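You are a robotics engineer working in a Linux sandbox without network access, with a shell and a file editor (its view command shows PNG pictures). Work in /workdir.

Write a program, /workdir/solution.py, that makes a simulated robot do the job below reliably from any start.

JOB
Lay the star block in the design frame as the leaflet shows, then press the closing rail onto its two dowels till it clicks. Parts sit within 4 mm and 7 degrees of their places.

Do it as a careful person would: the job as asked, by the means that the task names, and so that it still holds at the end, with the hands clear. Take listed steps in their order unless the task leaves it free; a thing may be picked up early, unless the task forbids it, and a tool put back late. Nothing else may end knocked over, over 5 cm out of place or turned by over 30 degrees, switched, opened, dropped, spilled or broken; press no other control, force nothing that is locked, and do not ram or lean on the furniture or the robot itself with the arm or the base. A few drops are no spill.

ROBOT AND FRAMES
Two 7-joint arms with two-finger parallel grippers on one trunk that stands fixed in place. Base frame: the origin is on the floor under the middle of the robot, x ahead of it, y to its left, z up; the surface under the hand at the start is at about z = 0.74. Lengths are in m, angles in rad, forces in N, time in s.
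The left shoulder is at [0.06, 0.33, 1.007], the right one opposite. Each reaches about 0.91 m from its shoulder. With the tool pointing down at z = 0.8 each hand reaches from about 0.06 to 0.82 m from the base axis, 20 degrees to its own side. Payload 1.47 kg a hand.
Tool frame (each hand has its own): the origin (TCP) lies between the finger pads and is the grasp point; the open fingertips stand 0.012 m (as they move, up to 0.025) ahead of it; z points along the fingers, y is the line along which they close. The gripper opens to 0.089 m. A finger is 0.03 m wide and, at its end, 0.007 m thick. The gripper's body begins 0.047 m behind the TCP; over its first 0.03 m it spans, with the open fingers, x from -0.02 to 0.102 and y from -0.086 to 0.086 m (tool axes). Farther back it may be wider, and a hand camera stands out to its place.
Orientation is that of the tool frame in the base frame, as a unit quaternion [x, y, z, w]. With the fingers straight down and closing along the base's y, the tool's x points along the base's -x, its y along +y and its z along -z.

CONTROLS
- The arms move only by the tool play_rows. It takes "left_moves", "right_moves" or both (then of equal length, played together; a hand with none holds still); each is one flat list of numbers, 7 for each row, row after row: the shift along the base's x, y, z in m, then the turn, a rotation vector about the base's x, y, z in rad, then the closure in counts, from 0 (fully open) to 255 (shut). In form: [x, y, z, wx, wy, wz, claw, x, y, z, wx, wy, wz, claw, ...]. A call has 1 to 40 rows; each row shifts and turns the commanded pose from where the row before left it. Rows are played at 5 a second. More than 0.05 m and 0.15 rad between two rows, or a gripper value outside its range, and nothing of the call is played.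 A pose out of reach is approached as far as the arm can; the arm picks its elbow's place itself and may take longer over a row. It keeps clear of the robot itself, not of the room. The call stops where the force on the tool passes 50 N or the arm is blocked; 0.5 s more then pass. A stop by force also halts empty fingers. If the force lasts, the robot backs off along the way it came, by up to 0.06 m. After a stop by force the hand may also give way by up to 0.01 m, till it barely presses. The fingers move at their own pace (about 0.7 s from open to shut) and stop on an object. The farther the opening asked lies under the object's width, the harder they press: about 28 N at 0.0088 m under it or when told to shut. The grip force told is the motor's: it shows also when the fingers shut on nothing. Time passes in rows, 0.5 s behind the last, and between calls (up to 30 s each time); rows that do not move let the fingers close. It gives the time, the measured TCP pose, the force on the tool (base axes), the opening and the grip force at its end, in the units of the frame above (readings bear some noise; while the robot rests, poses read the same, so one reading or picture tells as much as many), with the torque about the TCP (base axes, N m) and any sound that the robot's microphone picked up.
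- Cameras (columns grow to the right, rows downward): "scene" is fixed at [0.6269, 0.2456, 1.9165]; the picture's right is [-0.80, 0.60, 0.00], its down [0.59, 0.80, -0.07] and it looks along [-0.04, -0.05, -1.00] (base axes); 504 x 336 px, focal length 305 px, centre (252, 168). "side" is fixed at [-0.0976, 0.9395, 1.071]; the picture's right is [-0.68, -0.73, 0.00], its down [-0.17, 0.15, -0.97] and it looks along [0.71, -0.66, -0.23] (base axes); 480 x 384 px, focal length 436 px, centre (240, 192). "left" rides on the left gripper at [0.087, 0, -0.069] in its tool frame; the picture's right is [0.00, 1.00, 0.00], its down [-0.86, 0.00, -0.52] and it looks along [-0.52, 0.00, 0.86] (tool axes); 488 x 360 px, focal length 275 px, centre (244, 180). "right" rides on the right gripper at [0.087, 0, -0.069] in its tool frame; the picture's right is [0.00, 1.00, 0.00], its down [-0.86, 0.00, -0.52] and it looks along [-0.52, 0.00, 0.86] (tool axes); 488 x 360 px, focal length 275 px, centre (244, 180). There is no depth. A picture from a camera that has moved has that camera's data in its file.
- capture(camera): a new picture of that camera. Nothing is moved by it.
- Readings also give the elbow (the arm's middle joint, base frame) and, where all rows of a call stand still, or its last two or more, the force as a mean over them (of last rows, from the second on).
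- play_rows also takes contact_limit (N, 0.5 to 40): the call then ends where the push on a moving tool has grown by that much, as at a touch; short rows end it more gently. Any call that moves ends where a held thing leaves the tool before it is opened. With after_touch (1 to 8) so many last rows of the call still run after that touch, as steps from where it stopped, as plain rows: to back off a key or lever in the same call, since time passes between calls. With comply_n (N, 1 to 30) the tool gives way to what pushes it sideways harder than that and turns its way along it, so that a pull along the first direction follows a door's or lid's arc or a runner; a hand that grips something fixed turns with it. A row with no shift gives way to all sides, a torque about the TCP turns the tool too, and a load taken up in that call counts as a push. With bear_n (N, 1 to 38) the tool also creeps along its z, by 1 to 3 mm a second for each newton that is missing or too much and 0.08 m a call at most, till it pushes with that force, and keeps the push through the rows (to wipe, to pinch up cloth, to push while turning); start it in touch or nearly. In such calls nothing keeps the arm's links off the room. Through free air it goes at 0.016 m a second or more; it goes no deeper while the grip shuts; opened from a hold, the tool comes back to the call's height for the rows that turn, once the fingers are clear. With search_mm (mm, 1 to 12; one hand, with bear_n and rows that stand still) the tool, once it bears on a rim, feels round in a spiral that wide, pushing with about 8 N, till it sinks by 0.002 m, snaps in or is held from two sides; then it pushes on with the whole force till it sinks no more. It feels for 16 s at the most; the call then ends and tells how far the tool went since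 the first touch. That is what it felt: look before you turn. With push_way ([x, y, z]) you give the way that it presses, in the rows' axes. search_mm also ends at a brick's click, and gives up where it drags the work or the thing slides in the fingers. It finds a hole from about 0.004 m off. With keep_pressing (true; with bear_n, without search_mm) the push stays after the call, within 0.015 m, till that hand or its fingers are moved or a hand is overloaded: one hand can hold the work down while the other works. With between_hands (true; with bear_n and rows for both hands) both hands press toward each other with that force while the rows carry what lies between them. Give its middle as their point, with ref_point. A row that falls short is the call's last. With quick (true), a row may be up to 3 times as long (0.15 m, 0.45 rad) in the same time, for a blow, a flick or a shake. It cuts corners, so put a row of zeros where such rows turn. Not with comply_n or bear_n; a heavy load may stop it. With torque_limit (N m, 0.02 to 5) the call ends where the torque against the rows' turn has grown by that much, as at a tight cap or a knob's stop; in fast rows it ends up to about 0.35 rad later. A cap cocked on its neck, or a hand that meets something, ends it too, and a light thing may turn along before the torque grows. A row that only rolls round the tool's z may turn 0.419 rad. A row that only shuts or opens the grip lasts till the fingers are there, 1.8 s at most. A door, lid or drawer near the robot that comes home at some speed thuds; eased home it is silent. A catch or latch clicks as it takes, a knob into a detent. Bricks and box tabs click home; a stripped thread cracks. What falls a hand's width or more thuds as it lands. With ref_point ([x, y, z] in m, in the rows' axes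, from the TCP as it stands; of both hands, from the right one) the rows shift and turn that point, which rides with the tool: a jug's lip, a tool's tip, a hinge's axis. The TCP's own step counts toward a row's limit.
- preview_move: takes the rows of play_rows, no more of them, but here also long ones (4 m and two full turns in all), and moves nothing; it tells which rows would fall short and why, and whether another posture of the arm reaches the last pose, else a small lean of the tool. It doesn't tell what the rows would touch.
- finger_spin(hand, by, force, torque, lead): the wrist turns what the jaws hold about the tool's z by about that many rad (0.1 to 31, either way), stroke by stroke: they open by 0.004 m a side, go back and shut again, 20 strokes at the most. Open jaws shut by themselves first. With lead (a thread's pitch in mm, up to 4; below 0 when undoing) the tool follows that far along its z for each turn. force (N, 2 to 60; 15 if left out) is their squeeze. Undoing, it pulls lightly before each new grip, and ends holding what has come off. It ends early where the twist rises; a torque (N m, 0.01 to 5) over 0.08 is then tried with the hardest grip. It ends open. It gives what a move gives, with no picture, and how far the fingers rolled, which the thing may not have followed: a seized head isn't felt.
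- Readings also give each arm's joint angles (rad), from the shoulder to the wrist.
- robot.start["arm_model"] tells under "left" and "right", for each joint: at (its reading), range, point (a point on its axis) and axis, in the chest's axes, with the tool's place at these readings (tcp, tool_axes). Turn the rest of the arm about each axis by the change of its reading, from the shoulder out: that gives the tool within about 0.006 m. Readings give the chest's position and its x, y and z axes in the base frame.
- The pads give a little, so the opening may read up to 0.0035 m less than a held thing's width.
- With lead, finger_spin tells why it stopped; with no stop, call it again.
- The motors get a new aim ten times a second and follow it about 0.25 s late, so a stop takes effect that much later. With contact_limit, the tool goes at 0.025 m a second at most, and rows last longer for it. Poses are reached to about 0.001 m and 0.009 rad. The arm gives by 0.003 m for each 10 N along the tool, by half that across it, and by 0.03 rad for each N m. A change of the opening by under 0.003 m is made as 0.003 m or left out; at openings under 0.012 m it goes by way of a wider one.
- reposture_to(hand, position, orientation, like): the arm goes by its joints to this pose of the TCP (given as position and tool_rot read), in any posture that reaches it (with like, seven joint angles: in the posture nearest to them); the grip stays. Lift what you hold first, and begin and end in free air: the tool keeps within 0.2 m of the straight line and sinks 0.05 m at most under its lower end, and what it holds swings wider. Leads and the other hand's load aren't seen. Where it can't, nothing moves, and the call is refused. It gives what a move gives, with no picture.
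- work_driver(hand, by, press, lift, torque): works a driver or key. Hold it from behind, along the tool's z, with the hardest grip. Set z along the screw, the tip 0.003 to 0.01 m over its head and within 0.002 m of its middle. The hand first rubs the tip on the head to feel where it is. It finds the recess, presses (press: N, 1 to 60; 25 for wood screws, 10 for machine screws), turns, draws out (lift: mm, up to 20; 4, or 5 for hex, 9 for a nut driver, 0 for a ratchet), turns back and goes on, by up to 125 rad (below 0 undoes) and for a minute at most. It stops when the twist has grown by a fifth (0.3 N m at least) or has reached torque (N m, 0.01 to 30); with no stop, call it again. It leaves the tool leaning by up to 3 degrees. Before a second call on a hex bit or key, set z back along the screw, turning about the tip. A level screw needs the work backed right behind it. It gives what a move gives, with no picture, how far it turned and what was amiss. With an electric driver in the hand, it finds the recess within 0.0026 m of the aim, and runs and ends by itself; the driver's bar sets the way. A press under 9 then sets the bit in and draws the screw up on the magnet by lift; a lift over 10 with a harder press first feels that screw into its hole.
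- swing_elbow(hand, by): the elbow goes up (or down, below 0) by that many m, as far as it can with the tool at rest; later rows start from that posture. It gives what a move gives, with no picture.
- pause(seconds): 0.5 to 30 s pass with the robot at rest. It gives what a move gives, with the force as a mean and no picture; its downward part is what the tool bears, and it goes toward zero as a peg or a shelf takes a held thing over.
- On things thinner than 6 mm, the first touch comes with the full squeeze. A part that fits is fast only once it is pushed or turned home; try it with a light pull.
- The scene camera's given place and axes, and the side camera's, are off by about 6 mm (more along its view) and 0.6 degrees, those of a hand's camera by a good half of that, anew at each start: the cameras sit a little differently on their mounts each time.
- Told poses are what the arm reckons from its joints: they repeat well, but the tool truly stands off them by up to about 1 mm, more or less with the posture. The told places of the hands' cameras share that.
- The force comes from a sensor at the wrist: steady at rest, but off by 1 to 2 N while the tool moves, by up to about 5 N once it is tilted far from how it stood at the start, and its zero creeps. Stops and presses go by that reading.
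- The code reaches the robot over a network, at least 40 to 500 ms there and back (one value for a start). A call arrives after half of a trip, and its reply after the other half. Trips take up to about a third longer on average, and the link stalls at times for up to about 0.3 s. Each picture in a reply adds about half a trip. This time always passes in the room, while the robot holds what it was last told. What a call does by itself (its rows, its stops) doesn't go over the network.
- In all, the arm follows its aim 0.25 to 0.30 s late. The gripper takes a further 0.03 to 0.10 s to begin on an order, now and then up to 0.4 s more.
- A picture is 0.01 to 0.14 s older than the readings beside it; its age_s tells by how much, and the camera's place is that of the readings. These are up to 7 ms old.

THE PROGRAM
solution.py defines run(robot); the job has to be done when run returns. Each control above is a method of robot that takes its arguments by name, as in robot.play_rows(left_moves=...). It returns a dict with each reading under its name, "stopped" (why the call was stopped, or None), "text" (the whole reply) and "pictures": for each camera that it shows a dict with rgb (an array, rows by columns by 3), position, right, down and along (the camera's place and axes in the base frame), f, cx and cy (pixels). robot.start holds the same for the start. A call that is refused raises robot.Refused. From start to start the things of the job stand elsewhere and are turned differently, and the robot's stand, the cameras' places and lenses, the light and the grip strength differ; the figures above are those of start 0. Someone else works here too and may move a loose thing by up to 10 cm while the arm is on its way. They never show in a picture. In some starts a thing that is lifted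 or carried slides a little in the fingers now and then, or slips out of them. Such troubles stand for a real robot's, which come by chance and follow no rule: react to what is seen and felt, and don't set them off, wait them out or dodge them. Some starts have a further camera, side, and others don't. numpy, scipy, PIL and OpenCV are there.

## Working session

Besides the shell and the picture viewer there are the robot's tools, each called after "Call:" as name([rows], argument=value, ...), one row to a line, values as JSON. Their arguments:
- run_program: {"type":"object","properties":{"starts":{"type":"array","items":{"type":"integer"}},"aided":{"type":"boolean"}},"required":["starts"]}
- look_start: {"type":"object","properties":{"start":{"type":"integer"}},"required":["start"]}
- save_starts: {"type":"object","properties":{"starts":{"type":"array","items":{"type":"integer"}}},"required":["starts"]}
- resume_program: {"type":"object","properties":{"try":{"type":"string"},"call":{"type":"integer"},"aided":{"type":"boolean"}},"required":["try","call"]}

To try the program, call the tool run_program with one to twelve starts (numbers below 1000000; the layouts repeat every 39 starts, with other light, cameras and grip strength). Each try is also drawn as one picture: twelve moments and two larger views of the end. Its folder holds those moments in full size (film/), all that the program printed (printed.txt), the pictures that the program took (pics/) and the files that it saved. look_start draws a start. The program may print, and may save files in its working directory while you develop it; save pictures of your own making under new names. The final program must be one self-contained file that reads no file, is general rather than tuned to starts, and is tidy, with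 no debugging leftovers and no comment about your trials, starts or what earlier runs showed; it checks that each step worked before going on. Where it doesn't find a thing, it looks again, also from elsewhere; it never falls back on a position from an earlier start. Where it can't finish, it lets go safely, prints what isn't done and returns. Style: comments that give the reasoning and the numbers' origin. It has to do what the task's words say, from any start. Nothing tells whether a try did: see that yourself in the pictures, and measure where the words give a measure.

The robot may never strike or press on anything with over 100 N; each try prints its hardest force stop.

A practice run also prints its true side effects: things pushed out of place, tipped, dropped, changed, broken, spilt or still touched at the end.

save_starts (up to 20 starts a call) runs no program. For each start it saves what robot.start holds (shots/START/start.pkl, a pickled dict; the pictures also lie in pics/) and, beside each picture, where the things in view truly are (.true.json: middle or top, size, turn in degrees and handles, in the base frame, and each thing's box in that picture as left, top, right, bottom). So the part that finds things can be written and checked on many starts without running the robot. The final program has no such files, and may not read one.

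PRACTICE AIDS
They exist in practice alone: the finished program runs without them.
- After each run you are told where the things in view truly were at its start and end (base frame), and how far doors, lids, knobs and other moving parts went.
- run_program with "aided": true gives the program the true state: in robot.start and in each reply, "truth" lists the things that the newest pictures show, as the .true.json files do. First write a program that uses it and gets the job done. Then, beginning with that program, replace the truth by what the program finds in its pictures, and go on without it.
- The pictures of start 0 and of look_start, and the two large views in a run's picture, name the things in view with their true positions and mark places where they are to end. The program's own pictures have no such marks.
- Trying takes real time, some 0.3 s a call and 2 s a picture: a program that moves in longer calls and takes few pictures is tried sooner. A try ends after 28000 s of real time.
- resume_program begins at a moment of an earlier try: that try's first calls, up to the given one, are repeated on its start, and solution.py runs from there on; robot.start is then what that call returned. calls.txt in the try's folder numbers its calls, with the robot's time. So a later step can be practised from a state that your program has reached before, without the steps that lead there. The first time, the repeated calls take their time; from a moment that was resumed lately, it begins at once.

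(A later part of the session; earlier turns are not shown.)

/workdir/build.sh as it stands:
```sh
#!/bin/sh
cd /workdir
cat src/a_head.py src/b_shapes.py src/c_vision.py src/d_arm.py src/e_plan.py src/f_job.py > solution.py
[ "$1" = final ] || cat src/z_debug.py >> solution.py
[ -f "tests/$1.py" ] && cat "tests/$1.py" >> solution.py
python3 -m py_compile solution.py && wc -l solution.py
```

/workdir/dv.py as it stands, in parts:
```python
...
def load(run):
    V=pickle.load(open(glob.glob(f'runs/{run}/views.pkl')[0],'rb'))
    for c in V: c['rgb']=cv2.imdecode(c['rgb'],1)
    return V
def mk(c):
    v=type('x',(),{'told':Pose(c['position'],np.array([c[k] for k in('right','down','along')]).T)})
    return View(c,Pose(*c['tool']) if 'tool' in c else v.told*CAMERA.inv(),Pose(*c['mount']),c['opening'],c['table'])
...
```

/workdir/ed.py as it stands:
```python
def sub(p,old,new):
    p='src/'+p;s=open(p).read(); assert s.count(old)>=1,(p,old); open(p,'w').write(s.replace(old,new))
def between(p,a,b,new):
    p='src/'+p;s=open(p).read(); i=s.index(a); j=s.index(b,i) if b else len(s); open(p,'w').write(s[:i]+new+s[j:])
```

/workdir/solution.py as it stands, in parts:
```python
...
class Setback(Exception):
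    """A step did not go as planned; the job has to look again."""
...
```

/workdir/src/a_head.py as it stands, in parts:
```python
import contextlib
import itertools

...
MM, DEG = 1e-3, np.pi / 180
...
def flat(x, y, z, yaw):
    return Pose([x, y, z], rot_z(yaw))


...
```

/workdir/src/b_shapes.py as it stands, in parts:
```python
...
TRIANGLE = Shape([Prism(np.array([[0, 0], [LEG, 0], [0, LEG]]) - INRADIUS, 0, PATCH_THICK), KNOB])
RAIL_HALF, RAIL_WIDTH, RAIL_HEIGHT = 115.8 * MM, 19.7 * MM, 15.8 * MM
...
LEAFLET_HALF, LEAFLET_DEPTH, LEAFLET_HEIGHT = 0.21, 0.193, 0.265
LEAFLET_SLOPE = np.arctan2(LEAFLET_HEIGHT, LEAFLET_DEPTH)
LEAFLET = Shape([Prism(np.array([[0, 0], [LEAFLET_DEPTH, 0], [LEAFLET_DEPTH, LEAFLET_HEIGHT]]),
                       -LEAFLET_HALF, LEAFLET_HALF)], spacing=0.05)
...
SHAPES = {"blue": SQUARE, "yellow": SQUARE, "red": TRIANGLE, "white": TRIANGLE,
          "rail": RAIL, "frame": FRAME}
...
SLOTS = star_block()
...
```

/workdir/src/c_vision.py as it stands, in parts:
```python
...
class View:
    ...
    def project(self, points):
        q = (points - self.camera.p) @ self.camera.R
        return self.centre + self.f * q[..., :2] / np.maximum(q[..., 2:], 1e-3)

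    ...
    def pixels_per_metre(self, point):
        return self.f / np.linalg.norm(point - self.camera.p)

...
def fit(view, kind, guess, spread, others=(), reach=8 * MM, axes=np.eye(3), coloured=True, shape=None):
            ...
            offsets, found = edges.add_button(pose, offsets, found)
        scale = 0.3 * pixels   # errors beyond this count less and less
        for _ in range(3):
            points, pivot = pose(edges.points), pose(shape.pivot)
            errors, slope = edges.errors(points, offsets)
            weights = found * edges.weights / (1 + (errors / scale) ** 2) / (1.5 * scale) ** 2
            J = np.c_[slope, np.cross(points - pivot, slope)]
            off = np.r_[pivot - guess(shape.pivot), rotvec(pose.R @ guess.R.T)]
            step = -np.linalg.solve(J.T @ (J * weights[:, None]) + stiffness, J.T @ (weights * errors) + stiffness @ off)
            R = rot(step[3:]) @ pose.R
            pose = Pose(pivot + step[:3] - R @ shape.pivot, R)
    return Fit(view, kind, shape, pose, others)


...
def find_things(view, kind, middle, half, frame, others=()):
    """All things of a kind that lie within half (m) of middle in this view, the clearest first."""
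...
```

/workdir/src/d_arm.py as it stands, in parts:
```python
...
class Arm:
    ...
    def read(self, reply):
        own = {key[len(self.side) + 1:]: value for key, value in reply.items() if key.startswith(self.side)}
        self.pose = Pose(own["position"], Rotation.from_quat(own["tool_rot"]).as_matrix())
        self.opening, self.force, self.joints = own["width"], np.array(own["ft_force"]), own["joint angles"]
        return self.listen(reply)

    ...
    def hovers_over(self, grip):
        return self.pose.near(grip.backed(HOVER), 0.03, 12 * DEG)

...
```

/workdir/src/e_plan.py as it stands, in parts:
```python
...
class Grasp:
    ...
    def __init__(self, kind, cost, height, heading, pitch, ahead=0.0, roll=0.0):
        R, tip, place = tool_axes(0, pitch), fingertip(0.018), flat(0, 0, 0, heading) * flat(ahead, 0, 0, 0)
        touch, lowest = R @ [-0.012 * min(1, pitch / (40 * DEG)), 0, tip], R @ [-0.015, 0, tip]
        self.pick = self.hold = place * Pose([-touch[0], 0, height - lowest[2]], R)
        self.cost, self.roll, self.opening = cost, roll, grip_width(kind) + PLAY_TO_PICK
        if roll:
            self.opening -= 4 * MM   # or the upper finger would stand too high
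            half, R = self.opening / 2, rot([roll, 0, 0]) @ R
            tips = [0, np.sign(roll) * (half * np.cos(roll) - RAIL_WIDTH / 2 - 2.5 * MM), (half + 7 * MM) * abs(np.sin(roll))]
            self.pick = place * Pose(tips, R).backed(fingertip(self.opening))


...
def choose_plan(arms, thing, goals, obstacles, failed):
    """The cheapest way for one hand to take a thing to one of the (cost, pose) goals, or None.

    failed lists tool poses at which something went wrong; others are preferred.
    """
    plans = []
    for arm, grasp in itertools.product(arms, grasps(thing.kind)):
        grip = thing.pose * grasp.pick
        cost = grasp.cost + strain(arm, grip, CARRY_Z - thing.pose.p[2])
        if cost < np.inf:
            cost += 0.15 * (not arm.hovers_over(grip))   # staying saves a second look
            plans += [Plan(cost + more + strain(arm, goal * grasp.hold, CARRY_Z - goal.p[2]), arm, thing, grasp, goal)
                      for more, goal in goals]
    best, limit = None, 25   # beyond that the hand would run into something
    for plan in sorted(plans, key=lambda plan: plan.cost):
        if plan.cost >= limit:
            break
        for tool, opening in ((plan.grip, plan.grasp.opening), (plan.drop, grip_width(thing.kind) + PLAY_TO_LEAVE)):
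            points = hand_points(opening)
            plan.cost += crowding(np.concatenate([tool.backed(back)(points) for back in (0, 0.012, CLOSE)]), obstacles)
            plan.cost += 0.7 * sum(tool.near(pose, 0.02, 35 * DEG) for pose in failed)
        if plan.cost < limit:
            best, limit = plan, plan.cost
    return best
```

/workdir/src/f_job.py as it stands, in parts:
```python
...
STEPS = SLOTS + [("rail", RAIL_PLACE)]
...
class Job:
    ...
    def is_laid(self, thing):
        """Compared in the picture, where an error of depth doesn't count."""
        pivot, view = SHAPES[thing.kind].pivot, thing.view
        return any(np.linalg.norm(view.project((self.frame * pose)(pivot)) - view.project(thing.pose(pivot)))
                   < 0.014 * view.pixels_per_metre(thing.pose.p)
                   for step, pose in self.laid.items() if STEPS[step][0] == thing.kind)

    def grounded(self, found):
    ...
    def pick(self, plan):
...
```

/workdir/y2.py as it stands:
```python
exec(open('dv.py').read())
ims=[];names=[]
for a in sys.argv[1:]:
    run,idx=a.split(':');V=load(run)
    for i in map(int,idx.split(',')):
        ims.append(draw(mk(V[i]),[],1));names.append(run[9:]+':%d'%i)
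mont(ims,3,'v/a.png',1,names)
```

View /workdir/v/a.png

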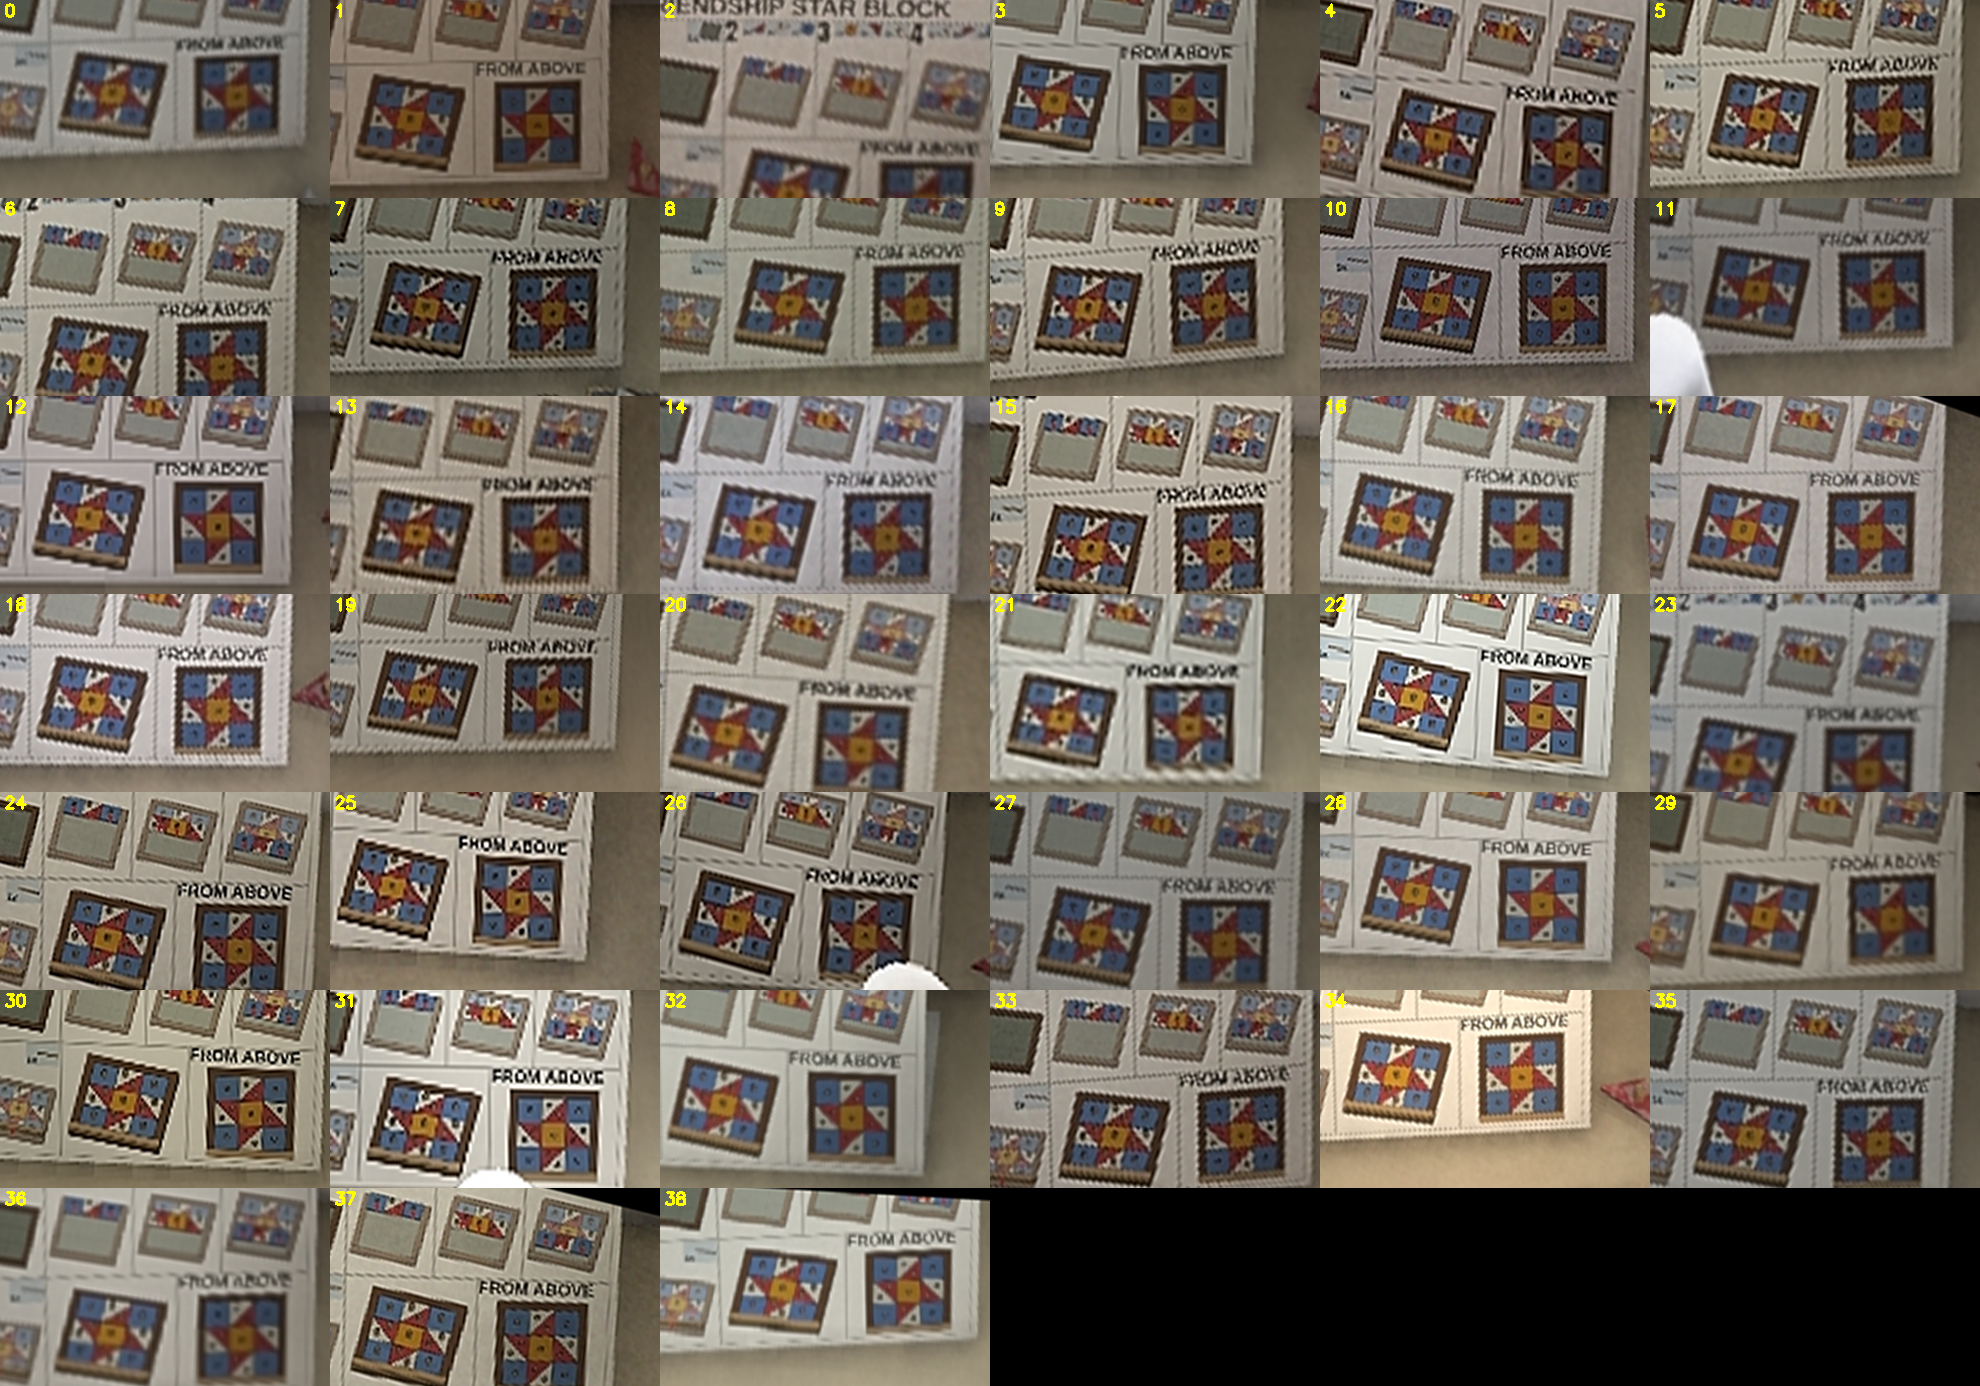

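```bash
cd /workdir; cat > /tmp/p.py <<'E'
import sys; sys.path.insert(0,'/workdir')
from ed import *
sub('a_head.py','''import contextlib
''','''"""Lays the friendship star block in its design frame and presses the closing rail home.

Everything is found with the two hand cameras. They give no depth, so the known shapes of
the kit are fitted to the pictures' colours and edges. The job goes like this:

1. Survey the table for the frame, the leaflet and the parts.
2. Calibrate each hand's camera on the frame.
3. Row by row, as the leaflet shows: take a patch by its knob, measure it in the fingers
   together with the frame, lower it by touch, slide it home and check it in a picture.
4. Put the rail onto its dowels, press it until it clicks, and check the whole block.

A step that fails its check raises Setback. The hands are then emptied, the robot looks
again, and the job goes on from what is seen to be done.
"""

import contextlib
''')
sub('b_shapes.py','''LEAFLET_SLOPE = np.arctan2(LEAFLET_HEIGHT, LEAFLET_DEPTH)
''','')
sub('c_vision.py','''            step = -np.linalg.solve(J.T @ (J * weights[:, None]) + stiffness, J.T @ (weights * errors) + stiffness @ off)
''','''            gradient = J.T @ (weights * errors) + stiffness @ off
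            step = -np.linalg.solve(J.T @ (J * weights[:, None]) + stiffness, gradient)
''')
sub('e_plan.py','''            tips = [0, np.sign(roll) * (half * np.cos(roll) - RAIL_WIDTH / 2 - 2.5 * MM), (half + 7 * MM) * abs(np.sin(roll))]
''','''            aside = half * np.cos(roll) - RAIL_WIDTH / 2 - 2.5 * MM
            tips = [0, np.sign(roll) * aside, (half + 7 * MM) * abs(np.sin(roll))]
''')
E
python3 /tmp/p.py; ./build.sh final; awk 'length>120{print FILENAME": "FNR": "length}' solution.py; cat y8.py; (python3 y8.py 0 > y8a.txt 2>&1 &) ; sleep 1
```

```text
1686 solution.py
# detection regression on recorded views. argv: threshold soft
exec(open('dv.py').read())
if len(sys.argv)>1:
    th,soft=map(float,sys.argv[1:3]);COLOURS['rail']=lambda w,g,b: band(w,th,.55,soft)*band(g,-.03,.12,.015)
from collections import Counter
C=Counter();marks=[]
for f in sorted(glob.glob('runs/01[5-7]*')+glob.glob('runs/025*')):
    run=f[5:];V=load(run);out=[]
    F=next((flat(*tpose(t)[1].p[:2],FLOOR_Z,tpose(t)[1].yaw+np.pi/2) for cc in V for t in cc['truth'] if tpose(t)[0]=='frame'))
    for i,c in enumerate(V[:110]):
        if c['load'] or not c['truth']: continue
        T=[(*tpose(t),t) for t in c['truth']]
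        near=[k for k,P,t in T if k=='rail' and np.linalg.norm(P.p[:2]-c['tool'][0][:2])<.15 and P.p[2]<.76]
        if i>=5 and not near: continue
        v=mk(c)
        for kind in (KINDS if i<5 else ['rail']):
            fs=find_things(v,kind,v.camera.p,.4 if i<5 else .25,F,[(FRAME,F.raised(-MM))])
            tr=[P for k,P,t in T if k==kind]
            for g in fs:
                if not any(np.linalg.norm(g.pose.p[:2]-P.p[:2])<.03 for P in tr): C[kind,'FP']+=1;out.append('%d:FP%s'%(i,kind))
                elif kind!='rail': marks.append(g.mark)
            for P in tr:
                Q=flat(*P.p[:2],P.p[2]-(.008 if kind=='rail' else .0113),P.yaw)
                if v.sees(Q(SHAPES[kind].face)).mean()>.75 and np.abs(P.p-v.camera.p)[:2].max()<(.36 if i<5 else .2):
                    hit=any(np.linalg.norm(g.pose.p[:2]-P.p[:2])<.03 for g in fs);C[kind,'hit' if hit else 'miss']+=1
                    if not hit and kind=='rail': out.append('%d:miss'%i)
    if out: print(run,*out,flush=True)
print(sorted(C.items()),np.percentile(marks,[1,5,25]))
```

```bash
cd /workdir; cat y8a.txt | tail -2; python3 y8.py > y8a.txt 2>&1; cat y8a.txt
```

```text
    ^^^^^^^
ValueError: not enough values to unpack (expected 2, got 1)
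Still running in the background as job /tmp/bash_jobs.1000/cf28dbc370cb (pid 10440).
```

```bash
cd /workdir; cat y8a.txt; ./build.sh fault
```

```text
016_start45 62:miss
016_start48 0:miss
016_start54 1:miss 2:miss
016_start58 33:miss
017_start70 1:miss
025_start94 64:miss
[(('blue', 'hit'), 327), (('blue', 'miss'), 3), (('rail', 'hit'), 175), (('rail', 'miss'), 7), (('red', 'hit'), 232), (('red', 'miss'), 5), (('white', 'hit'), 206), (('white', 'miss'), 3), (('yellow', 'hit'), 110)] [0.69  0.79  0.948]
1766 solution.py
```

Call:
run_program(starts=[49,96,97,98], aided=true)

```text
start 49: the program ran to its end; ended at 2377 s after 816 calls; force stops 0; side effects: none; picture: runs/033_start49/film.png
truly, at the start (base frame, m): design frame middle [0.535, 0.073, 0.755], turned -88.0 degrees; yellow square patch middle [0.586, 0.355, 0.759], turned -87.0 degrees; blue square patch middle [0.516, 0.504, 0.757], turned 68.0 degrees; red triangle patch middle [0.494, -0.152, 0.759], turned -83.0 degrees; white triangle patch middle [0.332, -0.123, 0.752], turned 16.0 degrees; blue square patch middle [0.27, 0.239, 0.751], turned 36.0 degrees; red triangle patch middle [0.585, -0.23, 0.759], turned 8.0 degrees; white triangle patch middle [0.512, -0.32, 0.759], turned 97.0 degrees; blue square patch middle [0.633, 0.545, 0.751], turned 15.0 degrees; red triangle patch middle [0.592, -0.31, 0.759], turned -87.0 degrees; white triangle patch middle [0.579, -0.144, 0.759], turned -177.0 degrees; blue square patch middle [0.586, 0.272, 0.759], turned -92.0 degrees; red triangle patch middle [0.702, -0.271, 0.759], turned 116.0 degrees; white triangle patch middle [0.659, -0.137, 0.759], turned -82.0 degrees; closing rail middle [0.676, 0.355, 0.756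], turned -90.0 degrees; star block triangle parts board middle [0.586, -0.228, 0.744], turned -85.0 degrees
truly, at the end (base frame, m): design frame middle [0.535, 0.073, 0.755], turned -88.0 degrees; yellow square patch middle [0.536, 0.073, 0.77], turned -89.0 degrees; blue square patch middle [0.601, 0.012, 0.77], turned 2.0 degrees; red triangle patch middle [0.537, 0.009, 0.771], turned -88.0 degrees; white triangle patch middle [0.321, 0.062, 0.752], turned 2.0 degrees; blue square patch middle [0.475, 0.006, 0.771], turned 2.0 degrees; red triangle patch middle [0.529, 0.1, 0.775], turned 176.0 degrees; white triangle patch middle [0.54, 0.007, 0.771], turned 92.0 degrees; blue square patch middle [0.471, 0.134, 0.77], turned 1.0 degrees; red triangle patch middle [0.598, 0.073, 0.771], turned 2.0 degrees; white triangle patch middle [0.601, 0.076, 0.771], turned -177.0 degrees; blue square patch middle [0.596, 0.139, 0.77], turned -88.0 degrees; red triangle patch middle [0.535, 0.135, 0.77], turned 92.0 degrees; white triangle patch middle [0.533, 0.137, 0.77], turned -88.0 degrees; closing rail middle [0.676, 0.355, 0.756], turned -90.0 degrees; doll quilt middle [0.591, -0.482, 0.759], its own corners [[0.567, -0.524, 0.741], [0.502, -0.471, 0.741], [0.723, -0.482, 0.741], [0.675, -0.597, 0.741]], 26% lying open
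Looking again: the white part has moved.
Looking again: injected drop.
Looking again: no blue part is to be seen within reach.
Looking again: injected drop.
Looking again: injected drop.
Looking again: no red part is to be seen within reach.
Looking again: no red part is to be seen within reach.
Looking again: no red part is to be seen within reach.
Looking again: no red part is to be seen within reach.
Looking again: no red part is to be seen within reach.
Looking again: no red part is to be seen within reach.
Looking again: no red part is to be seen within reach.
Looking again: no red part is to be seen within reach.
Looking again: no red part is to be seen within reach.
Looking again: no red part is to be seen within reach.
Looking again: no red part is to be seen within reach.
Looking again: no red part is to be seen within reach.
Looking again: no red part is to be seen within reach.
Looking again: no red part is to be seen within reach.
Looking again: no red part is to be seen within reach.
Looking again: no red part is to be seen within reach.
Looking again: no red part is to be seen within reach.
Looking again: no red part is to be seen within reach.
Looking again: no red part is to be seen within reach.
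Looking again: no red part is to be seen within reach.
Looking again: no red part is to be seen within reach.
Looking again: no red part is to be seen within reach.
Looking again: no red part is to be seen within reach.
Looking again: no red part is to be seen within reach.
Looking again: no red part is to be seen within reach.
Not done: red part (step 12 of 14) not laid; white part (step 13 of 14) not laid; rail part (step 14 of 14) not laid; rail not clicked home.
t 2377.3 views 305

start 96: the program ran to its end; ended at 931 s after 476 calls; force stops 0; side effects: none; picture: runs/033_start96/film.png
truly, at the start (base frame, m): design frame middle [0.603, 0.206, 0.755], turned -88.0 degrees; yellow square patch middle [0.625, 0.485, 0.759], turned -83.0 degrees; blue square patch middle [0.477, 0.597, 0.758], turned -36.0 degrees; red triangle patch middle [0.534, -0.011, 0.759], turned -80.0 degrees; white triangle patch middle [0.519, -0.103, 0.759], turned 39.0 degrees; blue square patch middle [0.474, 0.417, 0.756], turned 121.0 degrees; red triangle patch middle [0.629, -0.084, 0.759], turned 11.0 degrees; white triangle patch middle [0.742, -0.189, 0.759], turned 146.0 degrees; blue square patch middle [0.637, 0.637, 0.756], turned -175.0 degrees; red triangle patch middle [0.491, -0.225, 0.751], turned 152.0 degrees; white triangle patch middle [0.619, 0.001, 0.759], turned -174.0 degrees; blue square patch middle [0.827, 0.474, 0.751], turned -169.0 degrees; red triangle patch middle [0.871, -0.062, 0.752], turned 119.0 degrees; white triangle patch middle [0.698, 0.013, 0.759], turned -79.0 degrees; closing rail middle [0.715, 0.491, 0.756], turned -86.0 degrees; star block triangle parts board middle [0.63, -0.082, 0.744], turned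 -82.0 degrees
truly, at the end (base frame, m): design frame middle [0.603, 0.206, 0.755], turned -88.0 degrees; yellow square patch middle [0.605, 0.206, 0.77], turned -88.0 degrees; blue square patch middle [0.669, 0.144, 0.77], turned -88.0 degrees; red triangle patch middle [0.607, 0.143, 0.771], turned -88.0 degrees; white triangle patch middle [0.668, 0.21, 0.771], turned -179.0 degrees; blue square patch middle [0.665, 0.273, 0.77], turned 92.0 degrees; red triangle patch middle [0.666, 0.206, 0.771], turned 2.0 degrees; white triangle patch middle [0.54, 0.202, 0.771], turned 2.0 degrees; blue square patch middle [0.539, 0.268, 0.771], turned -178.0 degrees; red triangle patch middle [0.603, 0.269, 0.771], turned 92.0 degrees; white triangle patch middle [0.608, 0.14, 0.771], turned 92.0 degrees; blue square patch middle [0.543, 0.139, 0.771], turned -178.0 degrees; red triangle patch middle [0.543, 0.205, 0.771], turned -178.0 degrees; white triangle patch middle [0.601, 0.272, 0.771], turned -88.0 degrees; closing rail middle [0.498, 0.202, 0.767], turned -88.0 degrees; star block square parts board middle [0.625, 0.485, 0.744], turned -86.0 degrees
Looking again: injected drop.
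Looking again: the fingers met something on their way to the white part.
Looking again: injected drop.
Looking again: injected drop.
Looking again: injected drop.
Looking again: the fingers met something on their way to the rail part.
Done: the star block is laid and the rail has clicked home.
t 930.7 views 159

start 97: the program ran to its end; ended at 1003 s after 493 calls; force stops 0; side effects: none; picture: runs/033_start97/film.png
truly, at the start (base frame, m): design frame middle [0.55, 0.057, 0.755], turned -89.0 degrees; yellow square patch middle [0.552, 0.357, 0.759], turned -68.0 degrees; blue square patch middle [0.414, 0.397, 0.759], turned -116.0 degrees; red triangle patch middle [0.502, -0.131, 0.759], turned -88.0 degrees; white triangle patch middle [0.342, -0.176, 0.752], turned 34.0 degrees; blue square patch middle [0.376, 0.257, 0.751], turned -109.0 degrees; red triangle patch middle [0.585, -0.216, 0.759], turned 3.0 degrees; white triangle patch middle [0.442, -0.373, 0.756], turned 93.0 degrees; blue square patch middle [0.528, 0.228, 0.759], turned 179.0 degrees; red triangle patch middle [0.529, -0.355, 0.758], turned 154.0 degrees; white triangle patch middle [0.587, -0.131, 0.759], turned 178.0 degrees; blue square patch middle [0.391, 0.535, 0.751], turned 176.0 degrees; red triangle patch middle [0.697, -0.293, 0.759], turned 103.0 degrees; white triangle patch middle [0.668, -0.131, 0.759], turned -87.0 degrees; closing rail middle [0.775, 0.471, 0.748], turned -75.0 degrees; doll quilt middle [0.591, -0.482, 0.759], its own corners [[0.567, -0.525, 0.741], [0.502, -0.471, 0.741], [0.722, -0.483, 0.741], [0.674, -0.597, 0.741]], 26% lying open
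truly, at the end (base frame, m): design frame middle [0.549, 0.056, 0.755], turned -89.0 degrees; yellow square patch middle [0.551, 0.056, 0.77], turned -88.0 degrees; blue square patch middle [0.488, -0.01, 0.77], turned -89.0 degrees; red triangle patch middle [0.613, 0.057, 0.771], turned 1.0 degrees; white triangle patch middle [0.553, -0.009, 0.771], turned 91.0 degrees; blue square patch middle [0.485, 0.118, 0.77], turned -88.0 degrees; red triangle patch middle [0.55, -0.007, 0.771], turned -89.0 degrees; white triangle patch middle [0.486, 0.053, 0.771], turned 2.0 degrees; blue square patch middle [0.611, 0.122, 0.77], turned -179.0 degrees; red triangle patch middle [0.489, 0.056, 0.771], turned -179.0 degrees; white triangle patch middle [0.615, 0.059, 0.771], turned -179.0 degrees; blue square patch middle [0.615, -0.006, 0.771], turned 92.0 degrees; red triangle patch middle [0.55, 0.12, 0.771], turned 91.0 degrees; white triangle patch middle [0.548, 0.122, 0.771], turned -89.0 degrees; closing rail middle [0.444, 0.053, 0.767], turned -89.0 degrees; doll quilt middle [0.591, -0.482, 0.759], its own corners [[0.567, -0.525, 0.741], [0.502, -0.471, 0.741], [0.722, -0.483, 0.741], [0.674, -0.597, 0.741]], 26% lying open
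Looking again: injected drop.
Looking again: stopped in row 9 (right hand): the held thing left the tool; the commanded pose is now the measured one.
Looking again: the white part has moved.
Looking again: injected drop.
Looking again: injected drop.
Looking again: injected drop.
Looking again: the rail part has moved.
Done: the star block is laid and the rail has clicked home.
t 1003.2 views 163

start 98: the program ran to its end; ended at 1815 s after 688 calls; force stops 0; side effects: none; picture: runs/033_start98/film.png
truly, at the start (base frame, m): design frame middle [0.685, 0.111, 0.755], turned -92.0 degrees; yellow square patch middle [0.664, 0.415, 0.759], turned -88.0 degrees; blue square patch middle [0.558, 0.453, 0.759], turned -134.0 degrees; red triangle patch middle [0.408, 0.083, 0.752], turned 161.0 degrees; white triangle patch middle [0.544, -0.176, 0.758], turned -84.0 degrees; blue square patch middle [0.453, 0.291, 0.751], turned 20.0 degrees; red triangle patch middle [0.68, -0.166, 0.759], turned 6.0 degrees; white triangle patch middle [0.519, -0.277, 0.756], turned -139.0 degrees; blue square patch middle [0.451, 0.535, 0.751], turned -74.0 degrees; red triangle patch middle [0.684, -0.246, 0.759], turned -89.0 degrees; white triangle patch middle [0.678, -0.08, 0.759], turned -179.0 degrees; blue square patch middle [0.618, 0.306, 0.759], turned -75.0 degrees; red triangle patch middle [0.817, -0.254, 0.76], turned -170.0 degrees; white triangle patch middle [0.758, -0.076, 0.759], turned -84.0 degrees; closing rail middle [0.746, 0.486, 0.756], turned 89.0 degrees; star block triangle parts board middle [0.681, -0.164, 0.744], turned -87.0 degrees
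truly, at the end (base frame, m): design frame middle [0.685, 0.111, 0.755], turned -92.0 degrees; yellow square patch middle [0.687, 0.111, 0.77], turned -92.0 degrees; blue square patch middle [0.62, 0.05, 0.771], turned 178.0 degrees; red triangle patch middle [0.689, 0.174, 0.771], turned 88.0 degrees; white triangle patch middle [0.785, 0.262, 0.762], turned 81.0 degrees; blue square patch middle [0.625, 0.178, 0.771], turned -2.0 degrees; red triangle patch middle [0.748, 0.108, 0.771], turned -2.0 degrees; white triangle patch middle [0.687, 0.176, 0.771], turned -92.0 degrees; blue square patch middle [0.751, 0.172, 0.771], turned -93.0 degrees; red triangle patch middle [0.682, 0.048, 0.771], turned -92.0 degrees; white triangle patch middle [0.75, 0.11, 0.771], turned 178.0 degrees; blue square patch middle [0.746, 0.045, 0.77], turned -92.0 degrees; red triangle patch middle [0.624, 0.115, 0.771], turned 178.0 degrees; white triangle patch middle [0.685, 0.046, 0.771], turned 88.0 degrees; closing rail middle [0.746, 0.486, 0.756], turned 89.0 degrees
Looking again: the blue part has moved.
Looking again: injected drop.
Looking again: stopped in row 19 (right hand): the held thing left the tool; the commanded pose is now the measured one.
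Looking again: injected drop.
Looking again: stopped in row 6 (right hand): the held thing left the tool; the commanded pose is now the measured one.
Looking again: injected drop.
Looking again: no white part is to be seen within reach.
Looking again: no white part is to be seen within reach.
Looking again: no white part is to be seen within reach.
Looking again: no white part is to be seen within reach.
Looking again: no white part is to be seen within reach.
Looking again: no white part is to be seen within reach.
Looking again: no white part is to be seen within reach.
Looking again: no white part is to be seen within reach.
Looking again: no white part is to be seen within reach.
Looking again: no white part is to be seen within reach.
Looking again: no white part is to be seen within reach.
Looking again: no white part is to be seen within reach.
Looking again: no white part is to be seen within reach.
Looking again: no white part is to be seen within reach.
Looking again: no white part is to be seen within reach.
Looking again: no white part is to be seen within reach.
Looking again: no white part is to be seen within reach.
Looking again: no white part is to be seen within reach.
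Looking again: no white part is to be seen within reach.
Looking again: no white part is to be seen within reach.
Looking again: no white part is to be seen within reach.
Looking again: no white part is to be seen within reach.
Looking again: no white part is to be seen within reach.
Looking again: no white part is to be seen within reach.
Not done: white part (step 13 of 14) not laid; rail part (step 14 of 14) not laid; rail not clicked home.
t 1815.0 views 256
```

```bash
cd /workdir; for s in 49 98; do echo == $s; grep -n "FAULT\|SETBACK\|STOP" runs/033_start$s/log.txt | head -14 | cut -c1-170; done
```

```text
== 49
146: 149.6 SETBACK the white part has moved
277: 270.5 FAULT drop over the frame
279: 273.5 SETBACK injected drop
524: 470.1 SETBACK no blue part is to be seen within reach
594: 535.4 FAULT drop over the frame
596: 538.2 SETBACK injected drop
869: 749.0 FAULT drop over the frame
871: 751.6 SETBACK injected drop
914: 780.1 SETBACK no red part is to be seen within reach
978: 839.3 SETBACK no red part is to be seen within reach
1038: 900.9 SETBACK no red part is to be seen within reach
1099: 961.2 SETBACK no red part is to be seen within reach
1161:1030.5 SETBACK no red part is to be seen within reach
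1230:1099.5 SETBACK no red part is to be seen within reach
== 98
81:  95.3 SETBACK the blue part has moved
276: 250.7 FAULT drop over the frame
278: 253.4 SETBACK injected drop
348: 312.9   STOP stopped in row 19 (right hand): the held thing left the tool; the commanded pose is now the measured one [431.9  28.5 832.1]
349: 312.9 SETBACK stopped in row 19 (right hand): the held thing left the tool; the commanded pose is now the measured one
518: 456.9 FAULT drop over the frame
520: 459.7 SETBACK injected drop
571: 496.3   STOP stopped in row 6 (right hand): the held thing left the tool; the commanded pose is now the measured one [574.9  51.9 828.9]
572: 496.3 SETBACK stopped in row 6 (right hand): the held thing left the tool; the commanded pose is now the measured one
654: 556.2 FAULT drop over the frame
656: 558.9 SETBACK injected drop
740: 612.6 SETBACK no white part is to be seen within reach
793: 662.0 SETBACK no white part is to be seen within reach
848: 710.8 SETBACK no white part is to be seen within reach
```

```bash
cd /workdir; sed -n 866,916p runs/033_start49/log.txt | grep -v "fit \|CHECK . True\|CHECK .. True" | cut -c1-170; echo; sed -n 654,795p runs/033_start98/log.txt | grep -v "fit \|CHECK . True\|CHECK .. True\|find_frame" | cut -c1-170
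```

```text
 743.1   look 133 right
 743.1      fit_held red [ 576.3 -242.3  791.7] y8.0 t0.3 sup 0.70 out 0.93 col 0.99 mark 0.69 share 0.50 n 63
 749.0   move right [545.4 119.3 832.6] y107.0 t14.7 err [0.7 0.5 0.1] 0.3 w 13.9
 749.0 FAULT drop over the frame
 751.6   grip w 0.0 [-0.9  0.   0. ]
 751.6 SETBACK injected drop
 751.6 FREE
 754.6   move right [553.2  97.9 919.8] y107.0 t14.7 err [-0.6  0.2  0.4] 0.0 w 5.9
 754.6   look 134 right
 754.6      find_things [red [541.4 116.8 782.2] y-174.7 t45.7 sup 0.74 out 1.00 col 0.98 mark 1.00 share 1.00 n 114]
 754.6 INSPECT
 754.6   park right  [-0.   0.9  1.   1.4 -0.5  1.2 -0.9]
 761.6   move right [ 330. -560. 1050.] y-40.4 t0.0 err [-0.1  0.7 -0.9] 0.3 w 5.9
 769.0   move left [506.5  89.5 923.2] y-28.3 t20.0 err [-0.1 -0.7  0.6] 0.2 w 88.4
 769.0   look 135 left
 769.0      find_frame frame [534.8  73.5 759.7] y1.8 t0.2 sup 0.82 out 0.00 col 0.00 mark 0.00 share 0.11 n 260
 769.0      find_things [red [539.8 117.5 774.8] y-172.1 t47.5 sup 0.57 out 0.96 col 0.98 mark 1.00 share 1.00 n 102]
 769.0 LAY 11 red loose rwr
 769.0   park left  [-0.5 -0.   1.   2.3  0.1  0.5 -0.1]
 775.8   move left [ 330.  560. 1050.] y40.4 t0.0 err [ 0.4  1.1 -0.1] 0.2 w 88.4
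 780.1   move right [478.7  27.8 840.9] y69.8 t62.0 err [-0.2 -0.5 -0.4] 0.4 w 28.7
 780.1   look 136 right
 780.1      find_things [red [541.7 115.7 780.5] y-173.9 t46.1 sup 0.85 out 0.96 col 0.95 mark 0.95 share 1.00 n 81]
 780.1 SETBACK no red part is to be seen within reach
 780.1 FREE
 780.1   park right FLIPPED [ 0.5  0.6 -0.   2.5 -0.5 -1.  -0.2]

 556.2 FAULT drop over the frame
 558.9   grip w 0.0 [0.  0.  0.1]
 558.9 SETBACK injected drop
 558.9 FREE
 561.9   move right [640.4  77.1 904.3] y-2.3 t35.5 err [-0.9 -0.  -0.2] 0.0 w 6.0
 561.9   look 108 right
 561.9      find_things [red [699.6  77.3 772.1] y178.4 t0.7 sup 0.93 out 0.99 col 0.97 mark 1.00 share 1.00 n 76]
 561.9 INSPECT
 561.9   park right  [ 1.1  0.7 -0.6  1.6 -0.2  0.5  0.9]
 568.4   move right [ 330. -560. 1050.] y-40.4 t0.0 err [ 0.4 -0.2  0.7] 0.3 w 6.0
 574.5   move left [653.3 124.  924. ] y-19.2 t20.0 err [-0.1  0.  -1.1] 0.3 w 88.4
 574.5   look 109 left
 574.5   CHECK 6 False 
 578.7   move left [664.   86.3 924. ] y50.8 t20.0 err [-0.1 -0.   0.1] 0.1 w 88.4
 578.7   look 110 left
 578.7   CHECK 6 False 
 584.7   move left [684.9 146.9 924. ] y-89.1 t20.0 err [0.6 0.3 0. ] 0.4 w 88.4
 584.7   look 111 left
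 584.7      find_things [red [698.4  77.  767.8] y178.2 t0.4 sup 0.92 out 0.95 col 0.98 mark 1.00 share 1.00 n 81]
 584.7 LAY 11 red loose rr
 592.0   move left [676.8  64.9 892.4] y28.1 t14.7 err [ 0.3 -0.   0.2] 0.4 w 29.2
 592.0   look 112 left
 592.0      find_things [red [699.   77.3 768.4] y178.0 t0.4 sup 0.88 out 0.98 col 0.96 mark 1.00 share 1.00 n 84]
 592.0 PICK red left cost 0.1 pitch 15 twist 50>48 roll 0 [699.   77.3 768.4] y178.0 t0.4 to [635.  127.4 759.7] y178.0 t0.0
 594.5   move left [690.7  72.4 834.9] y28.0 t14.8 err [ 0.2  0.1 -0.1] 0.4 w 29.2
 594.5   look 113 left
 594.5      fit_loose red [698.2  76.8 766. ] y177.7 t1.0 sup 0.69 out 0.98 col 0.98 mark 1.00 share 0.84 n 67
 598.4   feel free [-0.9  0.2  0.4] F [-0.1 -0.8  0.2] w 29.2
 599.8   grip w 14.0 [-0.3 -0.8  0.1]
 601.1   move left [695.4  76.  830.9] y27.9 t15.1 err [ 0.5 -0.6 -0. ] 0.3 w 14.0
 601.1   look 114 left
 601.1      fit_held red [698.2  77.7 794.1] y178.1 t0.2 sup 0.67 out 0.77 col 0.98 mark 0.12 share 0.34 n 64
 602.9   move left [630.8 125.3 829.8] y27.8 t14.9 err [-1.   1.  -0.1] 0.1 w 14.0
 602.9   look 115 left
 602.9      fit_held red [632.4 128.7 793.4] y178.1 t0.2 sup 0.70 out 0.86 col 1.00 mark 0.50 share 0.31 n 63
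 604.6   move left [630.3 124.6 808.9] y27.7 t14.8 err [-0.1 -0.2  0.2] 0.1 w 14.0
 604.6   look 116 left
 604.6      fit_held red [633.  126.3 772.8] y178.1 t0.3 sup 0.79 out 0.83 col 0.99 mark 0.51 share 0.33 n 62
 607.9   feel TOUCH [ 0.3 -1.3  3.8] F [-0.2 -0.7  0.5] w 14.0
 609.7   feel free [ 0.1  0.4 -0.2] F [-0.4 -0.7  0.1] w 14.0
 609.7   slid [-0.1 -0.3  1.1]
 612.6   move left [613.  114.3 884.8] y27.3 t14.9 err [-0.3  0.4 -0.6] 0.0 w 20.8
 612.6   look 117 left
 612.6 LAY 12 white loose r
 612.6 SETBACK no white part is to be seen within reach
 612.6 FREE
 616.0   move left [ 297.5  300.3 1073.8] y-7.1 t31.0 err [0.1 0.3 0.3] 0.3 w 0.0
 616.0   look 118 left
 618.9   move left [ 396.6  616.4 1073.8] y40.4 t31.0 err [0.7 0.1 0.7] 0.3 w 0.0
 618.9   look 119 left
 621.4   move left [ 598.9  451.8 1073.8] y12.7 t31.0 err [ 0.3 -0.8 -0. ] 0.3 w 0.0
 621.4   look 120 left
 621.4   park left  [ 0.5 -0.2 -0.7  2.1 -0.2  0.7  0.1]
 624.1   move left [ 330.  560. 1050.] y40.4 t0.0 err [-1.2  0.6 -0.2] 0.2 w 0.0
 629.1   move right [ 307.5 -190.6 1073.8] y29.4 t31.0 err [-0.5 -0.4  0.3] 0.2 w 0.0
 629.1   look 121 right
 632.0   move right [ 631.2 -136.5 1073.8] y18.7 t31.0 err [ 0.1 -0.2  0.5] 0.3 w 0.0
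 632.0   look 122 right
 632.0      find_things [rail [749.  485.  744.1] y89.9 t0.6 sup 0.94 out 0.93 col 1.00 mark 1.00 share 0.65 n 67]
 632.0      find_things [rail [745.1 485.9 746.6] y89.7 t0.8 sup 0.95 out 0.96 col 1.00 mark 1.00 share 1.00 n 70]
 632.0 SURVEY frame [684.9 112.5 759.7] y-2.0 t0.0 leaflet [850.5 152.7 740.7] y-5.0 t0.0 r
 632.0 INSPECT
 632.0   park right  [-0.3  0.   0.7  1.9 -0.   0.7  0. ]
 658.3   move right [ 330. -560. 1050.] y-40.4 t0.0 err [-0.8 -0.5  0. ] 0.6 w 0.0
 662.0   move left [652.8 123.7 924. ] y-19.2 t20.0 err [-0.5  0.4 -0.2] 0.0 w 88.8
 662.0   look 123 left
 662.0 LAY 12 white loose r
 662.0 SETBACK no white part is to be seen within reach
 662.0 FREE
 666.2   move left [ 385.   183.9 1073.8] y-24.2 t31.0 err [-0.3  0.2 -0.3] 0.3 w 0.0
```

```bash
cd /workdir; python3 y2.py 033_start49:134,135,136 033_start98:111,120,123; sed -n 518,660p runs/033_start98/log.txt | grep "PICK\|STOP\|FAULT\|find_things\|LAY" | cut -c1-170
```

```text
 456.9 FAULT drop over the frame
 472.3      find_things [blue [360.4  48.6 741.4] y-0.0 t0.4 sup 0.87 out 0.96 col 0.95 mark 1.00 share 1.00 n 97]
 475.7 LAY 10 blue loose rrb
 485.1      find_things [blue [361.4  49.4 741.7] y-0.2 t0.2 sup 0.87 out 0.95 col 0.94 mark 1.00 share 1.00 n 98]
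 485.1 PICK blue right cost 0.0 pitch 5 twist -7>9 roll 0 [361.4  49.4 741.7] y-0.2 t0.2 to [619.6  51.3 759.7] y-2.0 t0.0
 496.3   STOP stopped in row 6 (right hand): the held thing left the tool; the commanded pose is now the measured one [574.9  51.9 828.9]
 499.2      find_things [blue [487.6  48.4 741. ] y-1.8 t0.4 sup 0.86 out 0.91 col 0.95 mark 0.99 share 1.00 n 97]
 508.1 LAY 10 blue loose rrb
 513.2      find_things [blue [486.6  48.2 740.9] y-1.6 t0.4 sup 0.91 out 0.91 col 0.94 mark 1.00 share 1.00 n 98]
 513.2 PICK blue left cost 0.0 pitch 5 twist -43>-51 roll 0 [486.6  48.2 740.9] y-1.6 t0.4 to [619.7  51.5 759.7] y-2.0 t0.0
 536.1 LAY 11 red loose rr
 544.5      find_things [red [ 823.7 -238.8  749.9] y-170.2 t16.4 sup 0.87 out 1.00 col 1.00 mark 1.00 share 1.00 n 84]
 544.5 PICK red right cost 1.1 pitch 35 twist 2>-41 roll 0 [ 823.7 -238.8  749.9] y-170.2 t16.4 to [635.5 127.7 759.7] y178.0 t0.0
 556.2 FAULT drop over the frame
 561.9      find_things [red [699.6  77.3 772.1] y178.4 t0.7 sup 0.93 out 0.99 col 0.97 mark 1.00 share 1.00 n 76]
```

View /workdir/v/a.png

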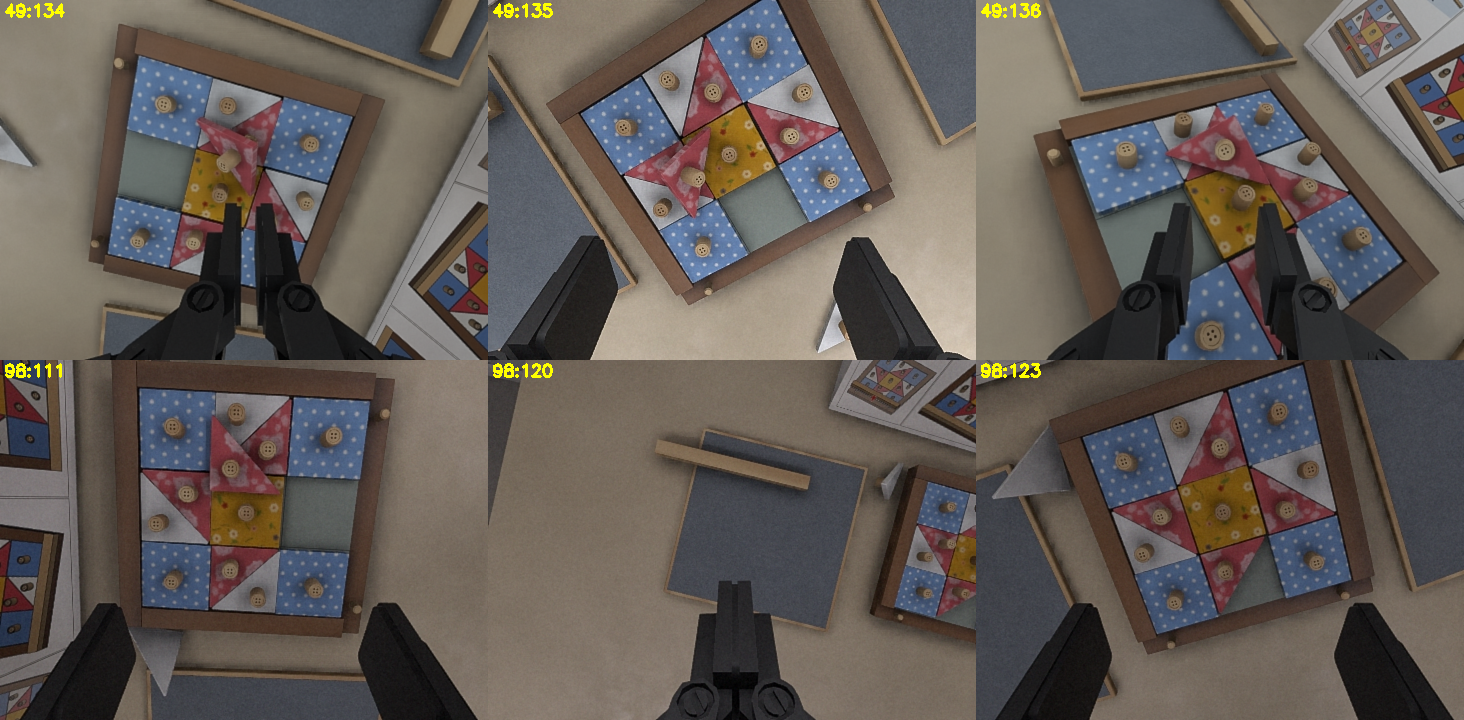

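```bash
cd /workdir; sed -n 916,1300p runs/033_start49/log.txt | grep -A3 "LAY" | cut -c1-170; cat > z3.py <<'E'
exec(open('dv.py').read())
V=load('033_start49');v=mk(V[136])
F=flat(.535,.0737,.760,1.7*DEG)
P=find_things(v,'red',F.p,.2,F,[]);print(P)
for f in P:
  for k,s in SLOTS[:11]:
    if k=='red': print(np.linalg.norm(v.project((F*s)(TRIANGLE.pivot))-v.project(f.pose(TRIANGLE.pivot)))/v.pixels_per_metre(f.pose.p))
E
python3 z3.py
```

```text
 832.3 LAY 11 red loose rwr
 839.3   move left [463.3  46.7 855.9] y1.3 t56.9 err [ 0.1  1.1 -0.4] 0.3 w 28.7
 839.3   look 143 left
 839.3      find_things [red [539.8 115.4 780.3] y-174.2 t46.1 sup 0.84 out 0.95 col 0.98 mark 0.96 share 1.00 n 85]
--
 894.0 LAY 11 red loose rwr
 900.9   move left [479.3  52.2 870.6] y-55.9 t44.3 err [ 0.3  0.8 -0.4] 0.4 w 29.7
 900.9   look 150 left
 900.9      find_things [red [540.4 115.5 780.1] y-174.3 t46.5 sup 0.84 out 0.95 col 0.98 mark 1.00 share 1.00 n 86]
--
 954.3 LAY 11 red loose rwr
 961.2   move left [483.3  83.8 883.6] y-104.4 t27.3 err [-1.3  0.7 -0.2] 0.1 w 29.7
 961.2   look 157 left
 961.2 SETBACK no red part is to be seen within reach
--
1018.4 LAY 11 red loose rwr
1018.4   park left  [ 0.2 -0.   0.3  2.3  0.   0.5 -0. ]
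1026.3   move left [ 330.  560. 1050.] y40.4 t0.0 err [0.  0.8 0.3] 0.2 w 88.8
1030.5   move right [474.   31.9 850.7] y51.1 t60.6 err [-0.3  0.1 -0.6] 0.4 w 28.7
--
1088.1 LAY 11 red loose rwr
1088.1   park left  [ 0.2 -0.   0.3  2.3  0.   0.5 -0. ]
1095.2   move left [ 330.  560. 1050.] y40.4 t0.0 err [0.5 0.3 0.7] 0.1 w 88.8
1099.5   move right [440.6  80.  850.5] y-38.6 t61.8 err [-0.6 -0.4  0.4] 0.5 w 28.7
--
1156.8 LAY 11 red loose rwr
1163.8   move left [479.2  84.5 881.7] y-91.6 t30.1 err [-1.  -0.4  0.6] 0.4 w 29.7
1163.8   look 178 left
1163.8 SETBACK no red part is to be seen within reach
[red [541.5 115.6 780.8] y-173.7 t46.0 sup 0.86 out 0.79 col 1.00 mark 1.00 share 1.00 n 81, red [584.8  60.7 764.2] y-131.1 t1.4 sup 0.71 out 0.76 col 0.85 mark 1.00 share 0.97 n 73]
0.06814727494027947
0.008037541606731938
0.0987224478397542
0.0018777123835253353
0.08038532943064162
0.0781438814852253
```

```bash
cd /workdir; cat > /tmp/p.py <<'E'
import sys; sys.path.insert(0,'/workdir')
from ed import *
sub('f_job.py','''        """Compared in the picture, where an error of depth doesn't count."""
        pivot, view = SHAPES[thing.kind].pivot, thing.view
        return any(np.linalg.norm(view.project((self.frame * pose)(pivot)) - view.project(thing.pose(pivot)))
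                   < 0.014 * view.pixels_per_metre(thing.pose.p)
                   for step, pose in self.laid.items() if STEPS[step][0] == thing.kind)
''','''        """Compared in the picture, where an error of depth doesn't count. What leans on a knob is not laid."""
        pivot, view = SHAPES[thing.kind].pivot, thing.view
        return thing.pose.tilt < 20 * DEG and any(
            np.linalg.norm(view.project((self.frame * pose)(pivot)) - view.project(thing.pose(pivot)))
            < 0.014 * view.pixels_per_metre(thing.pose.p)
            for step, pose in self.laid.items() if STEPS[step][0] == thing.kind)
''')
sub('e_plan.py','''            cost += 0.15 * (not arm.hovers_over(grip))   # staying saves a second look
''','''            cost += 0.15 * (not arm.hovers_over(grip))   # staying saves a second look
            cost += max(grip.tilt - grasp.pick.tilt, 0) ** 2   # a thing that leans may add to the fingers' lean
''')
E
python3 /tmp/p.py; ./build.sh fault
```

```text
1768 solution.py
```

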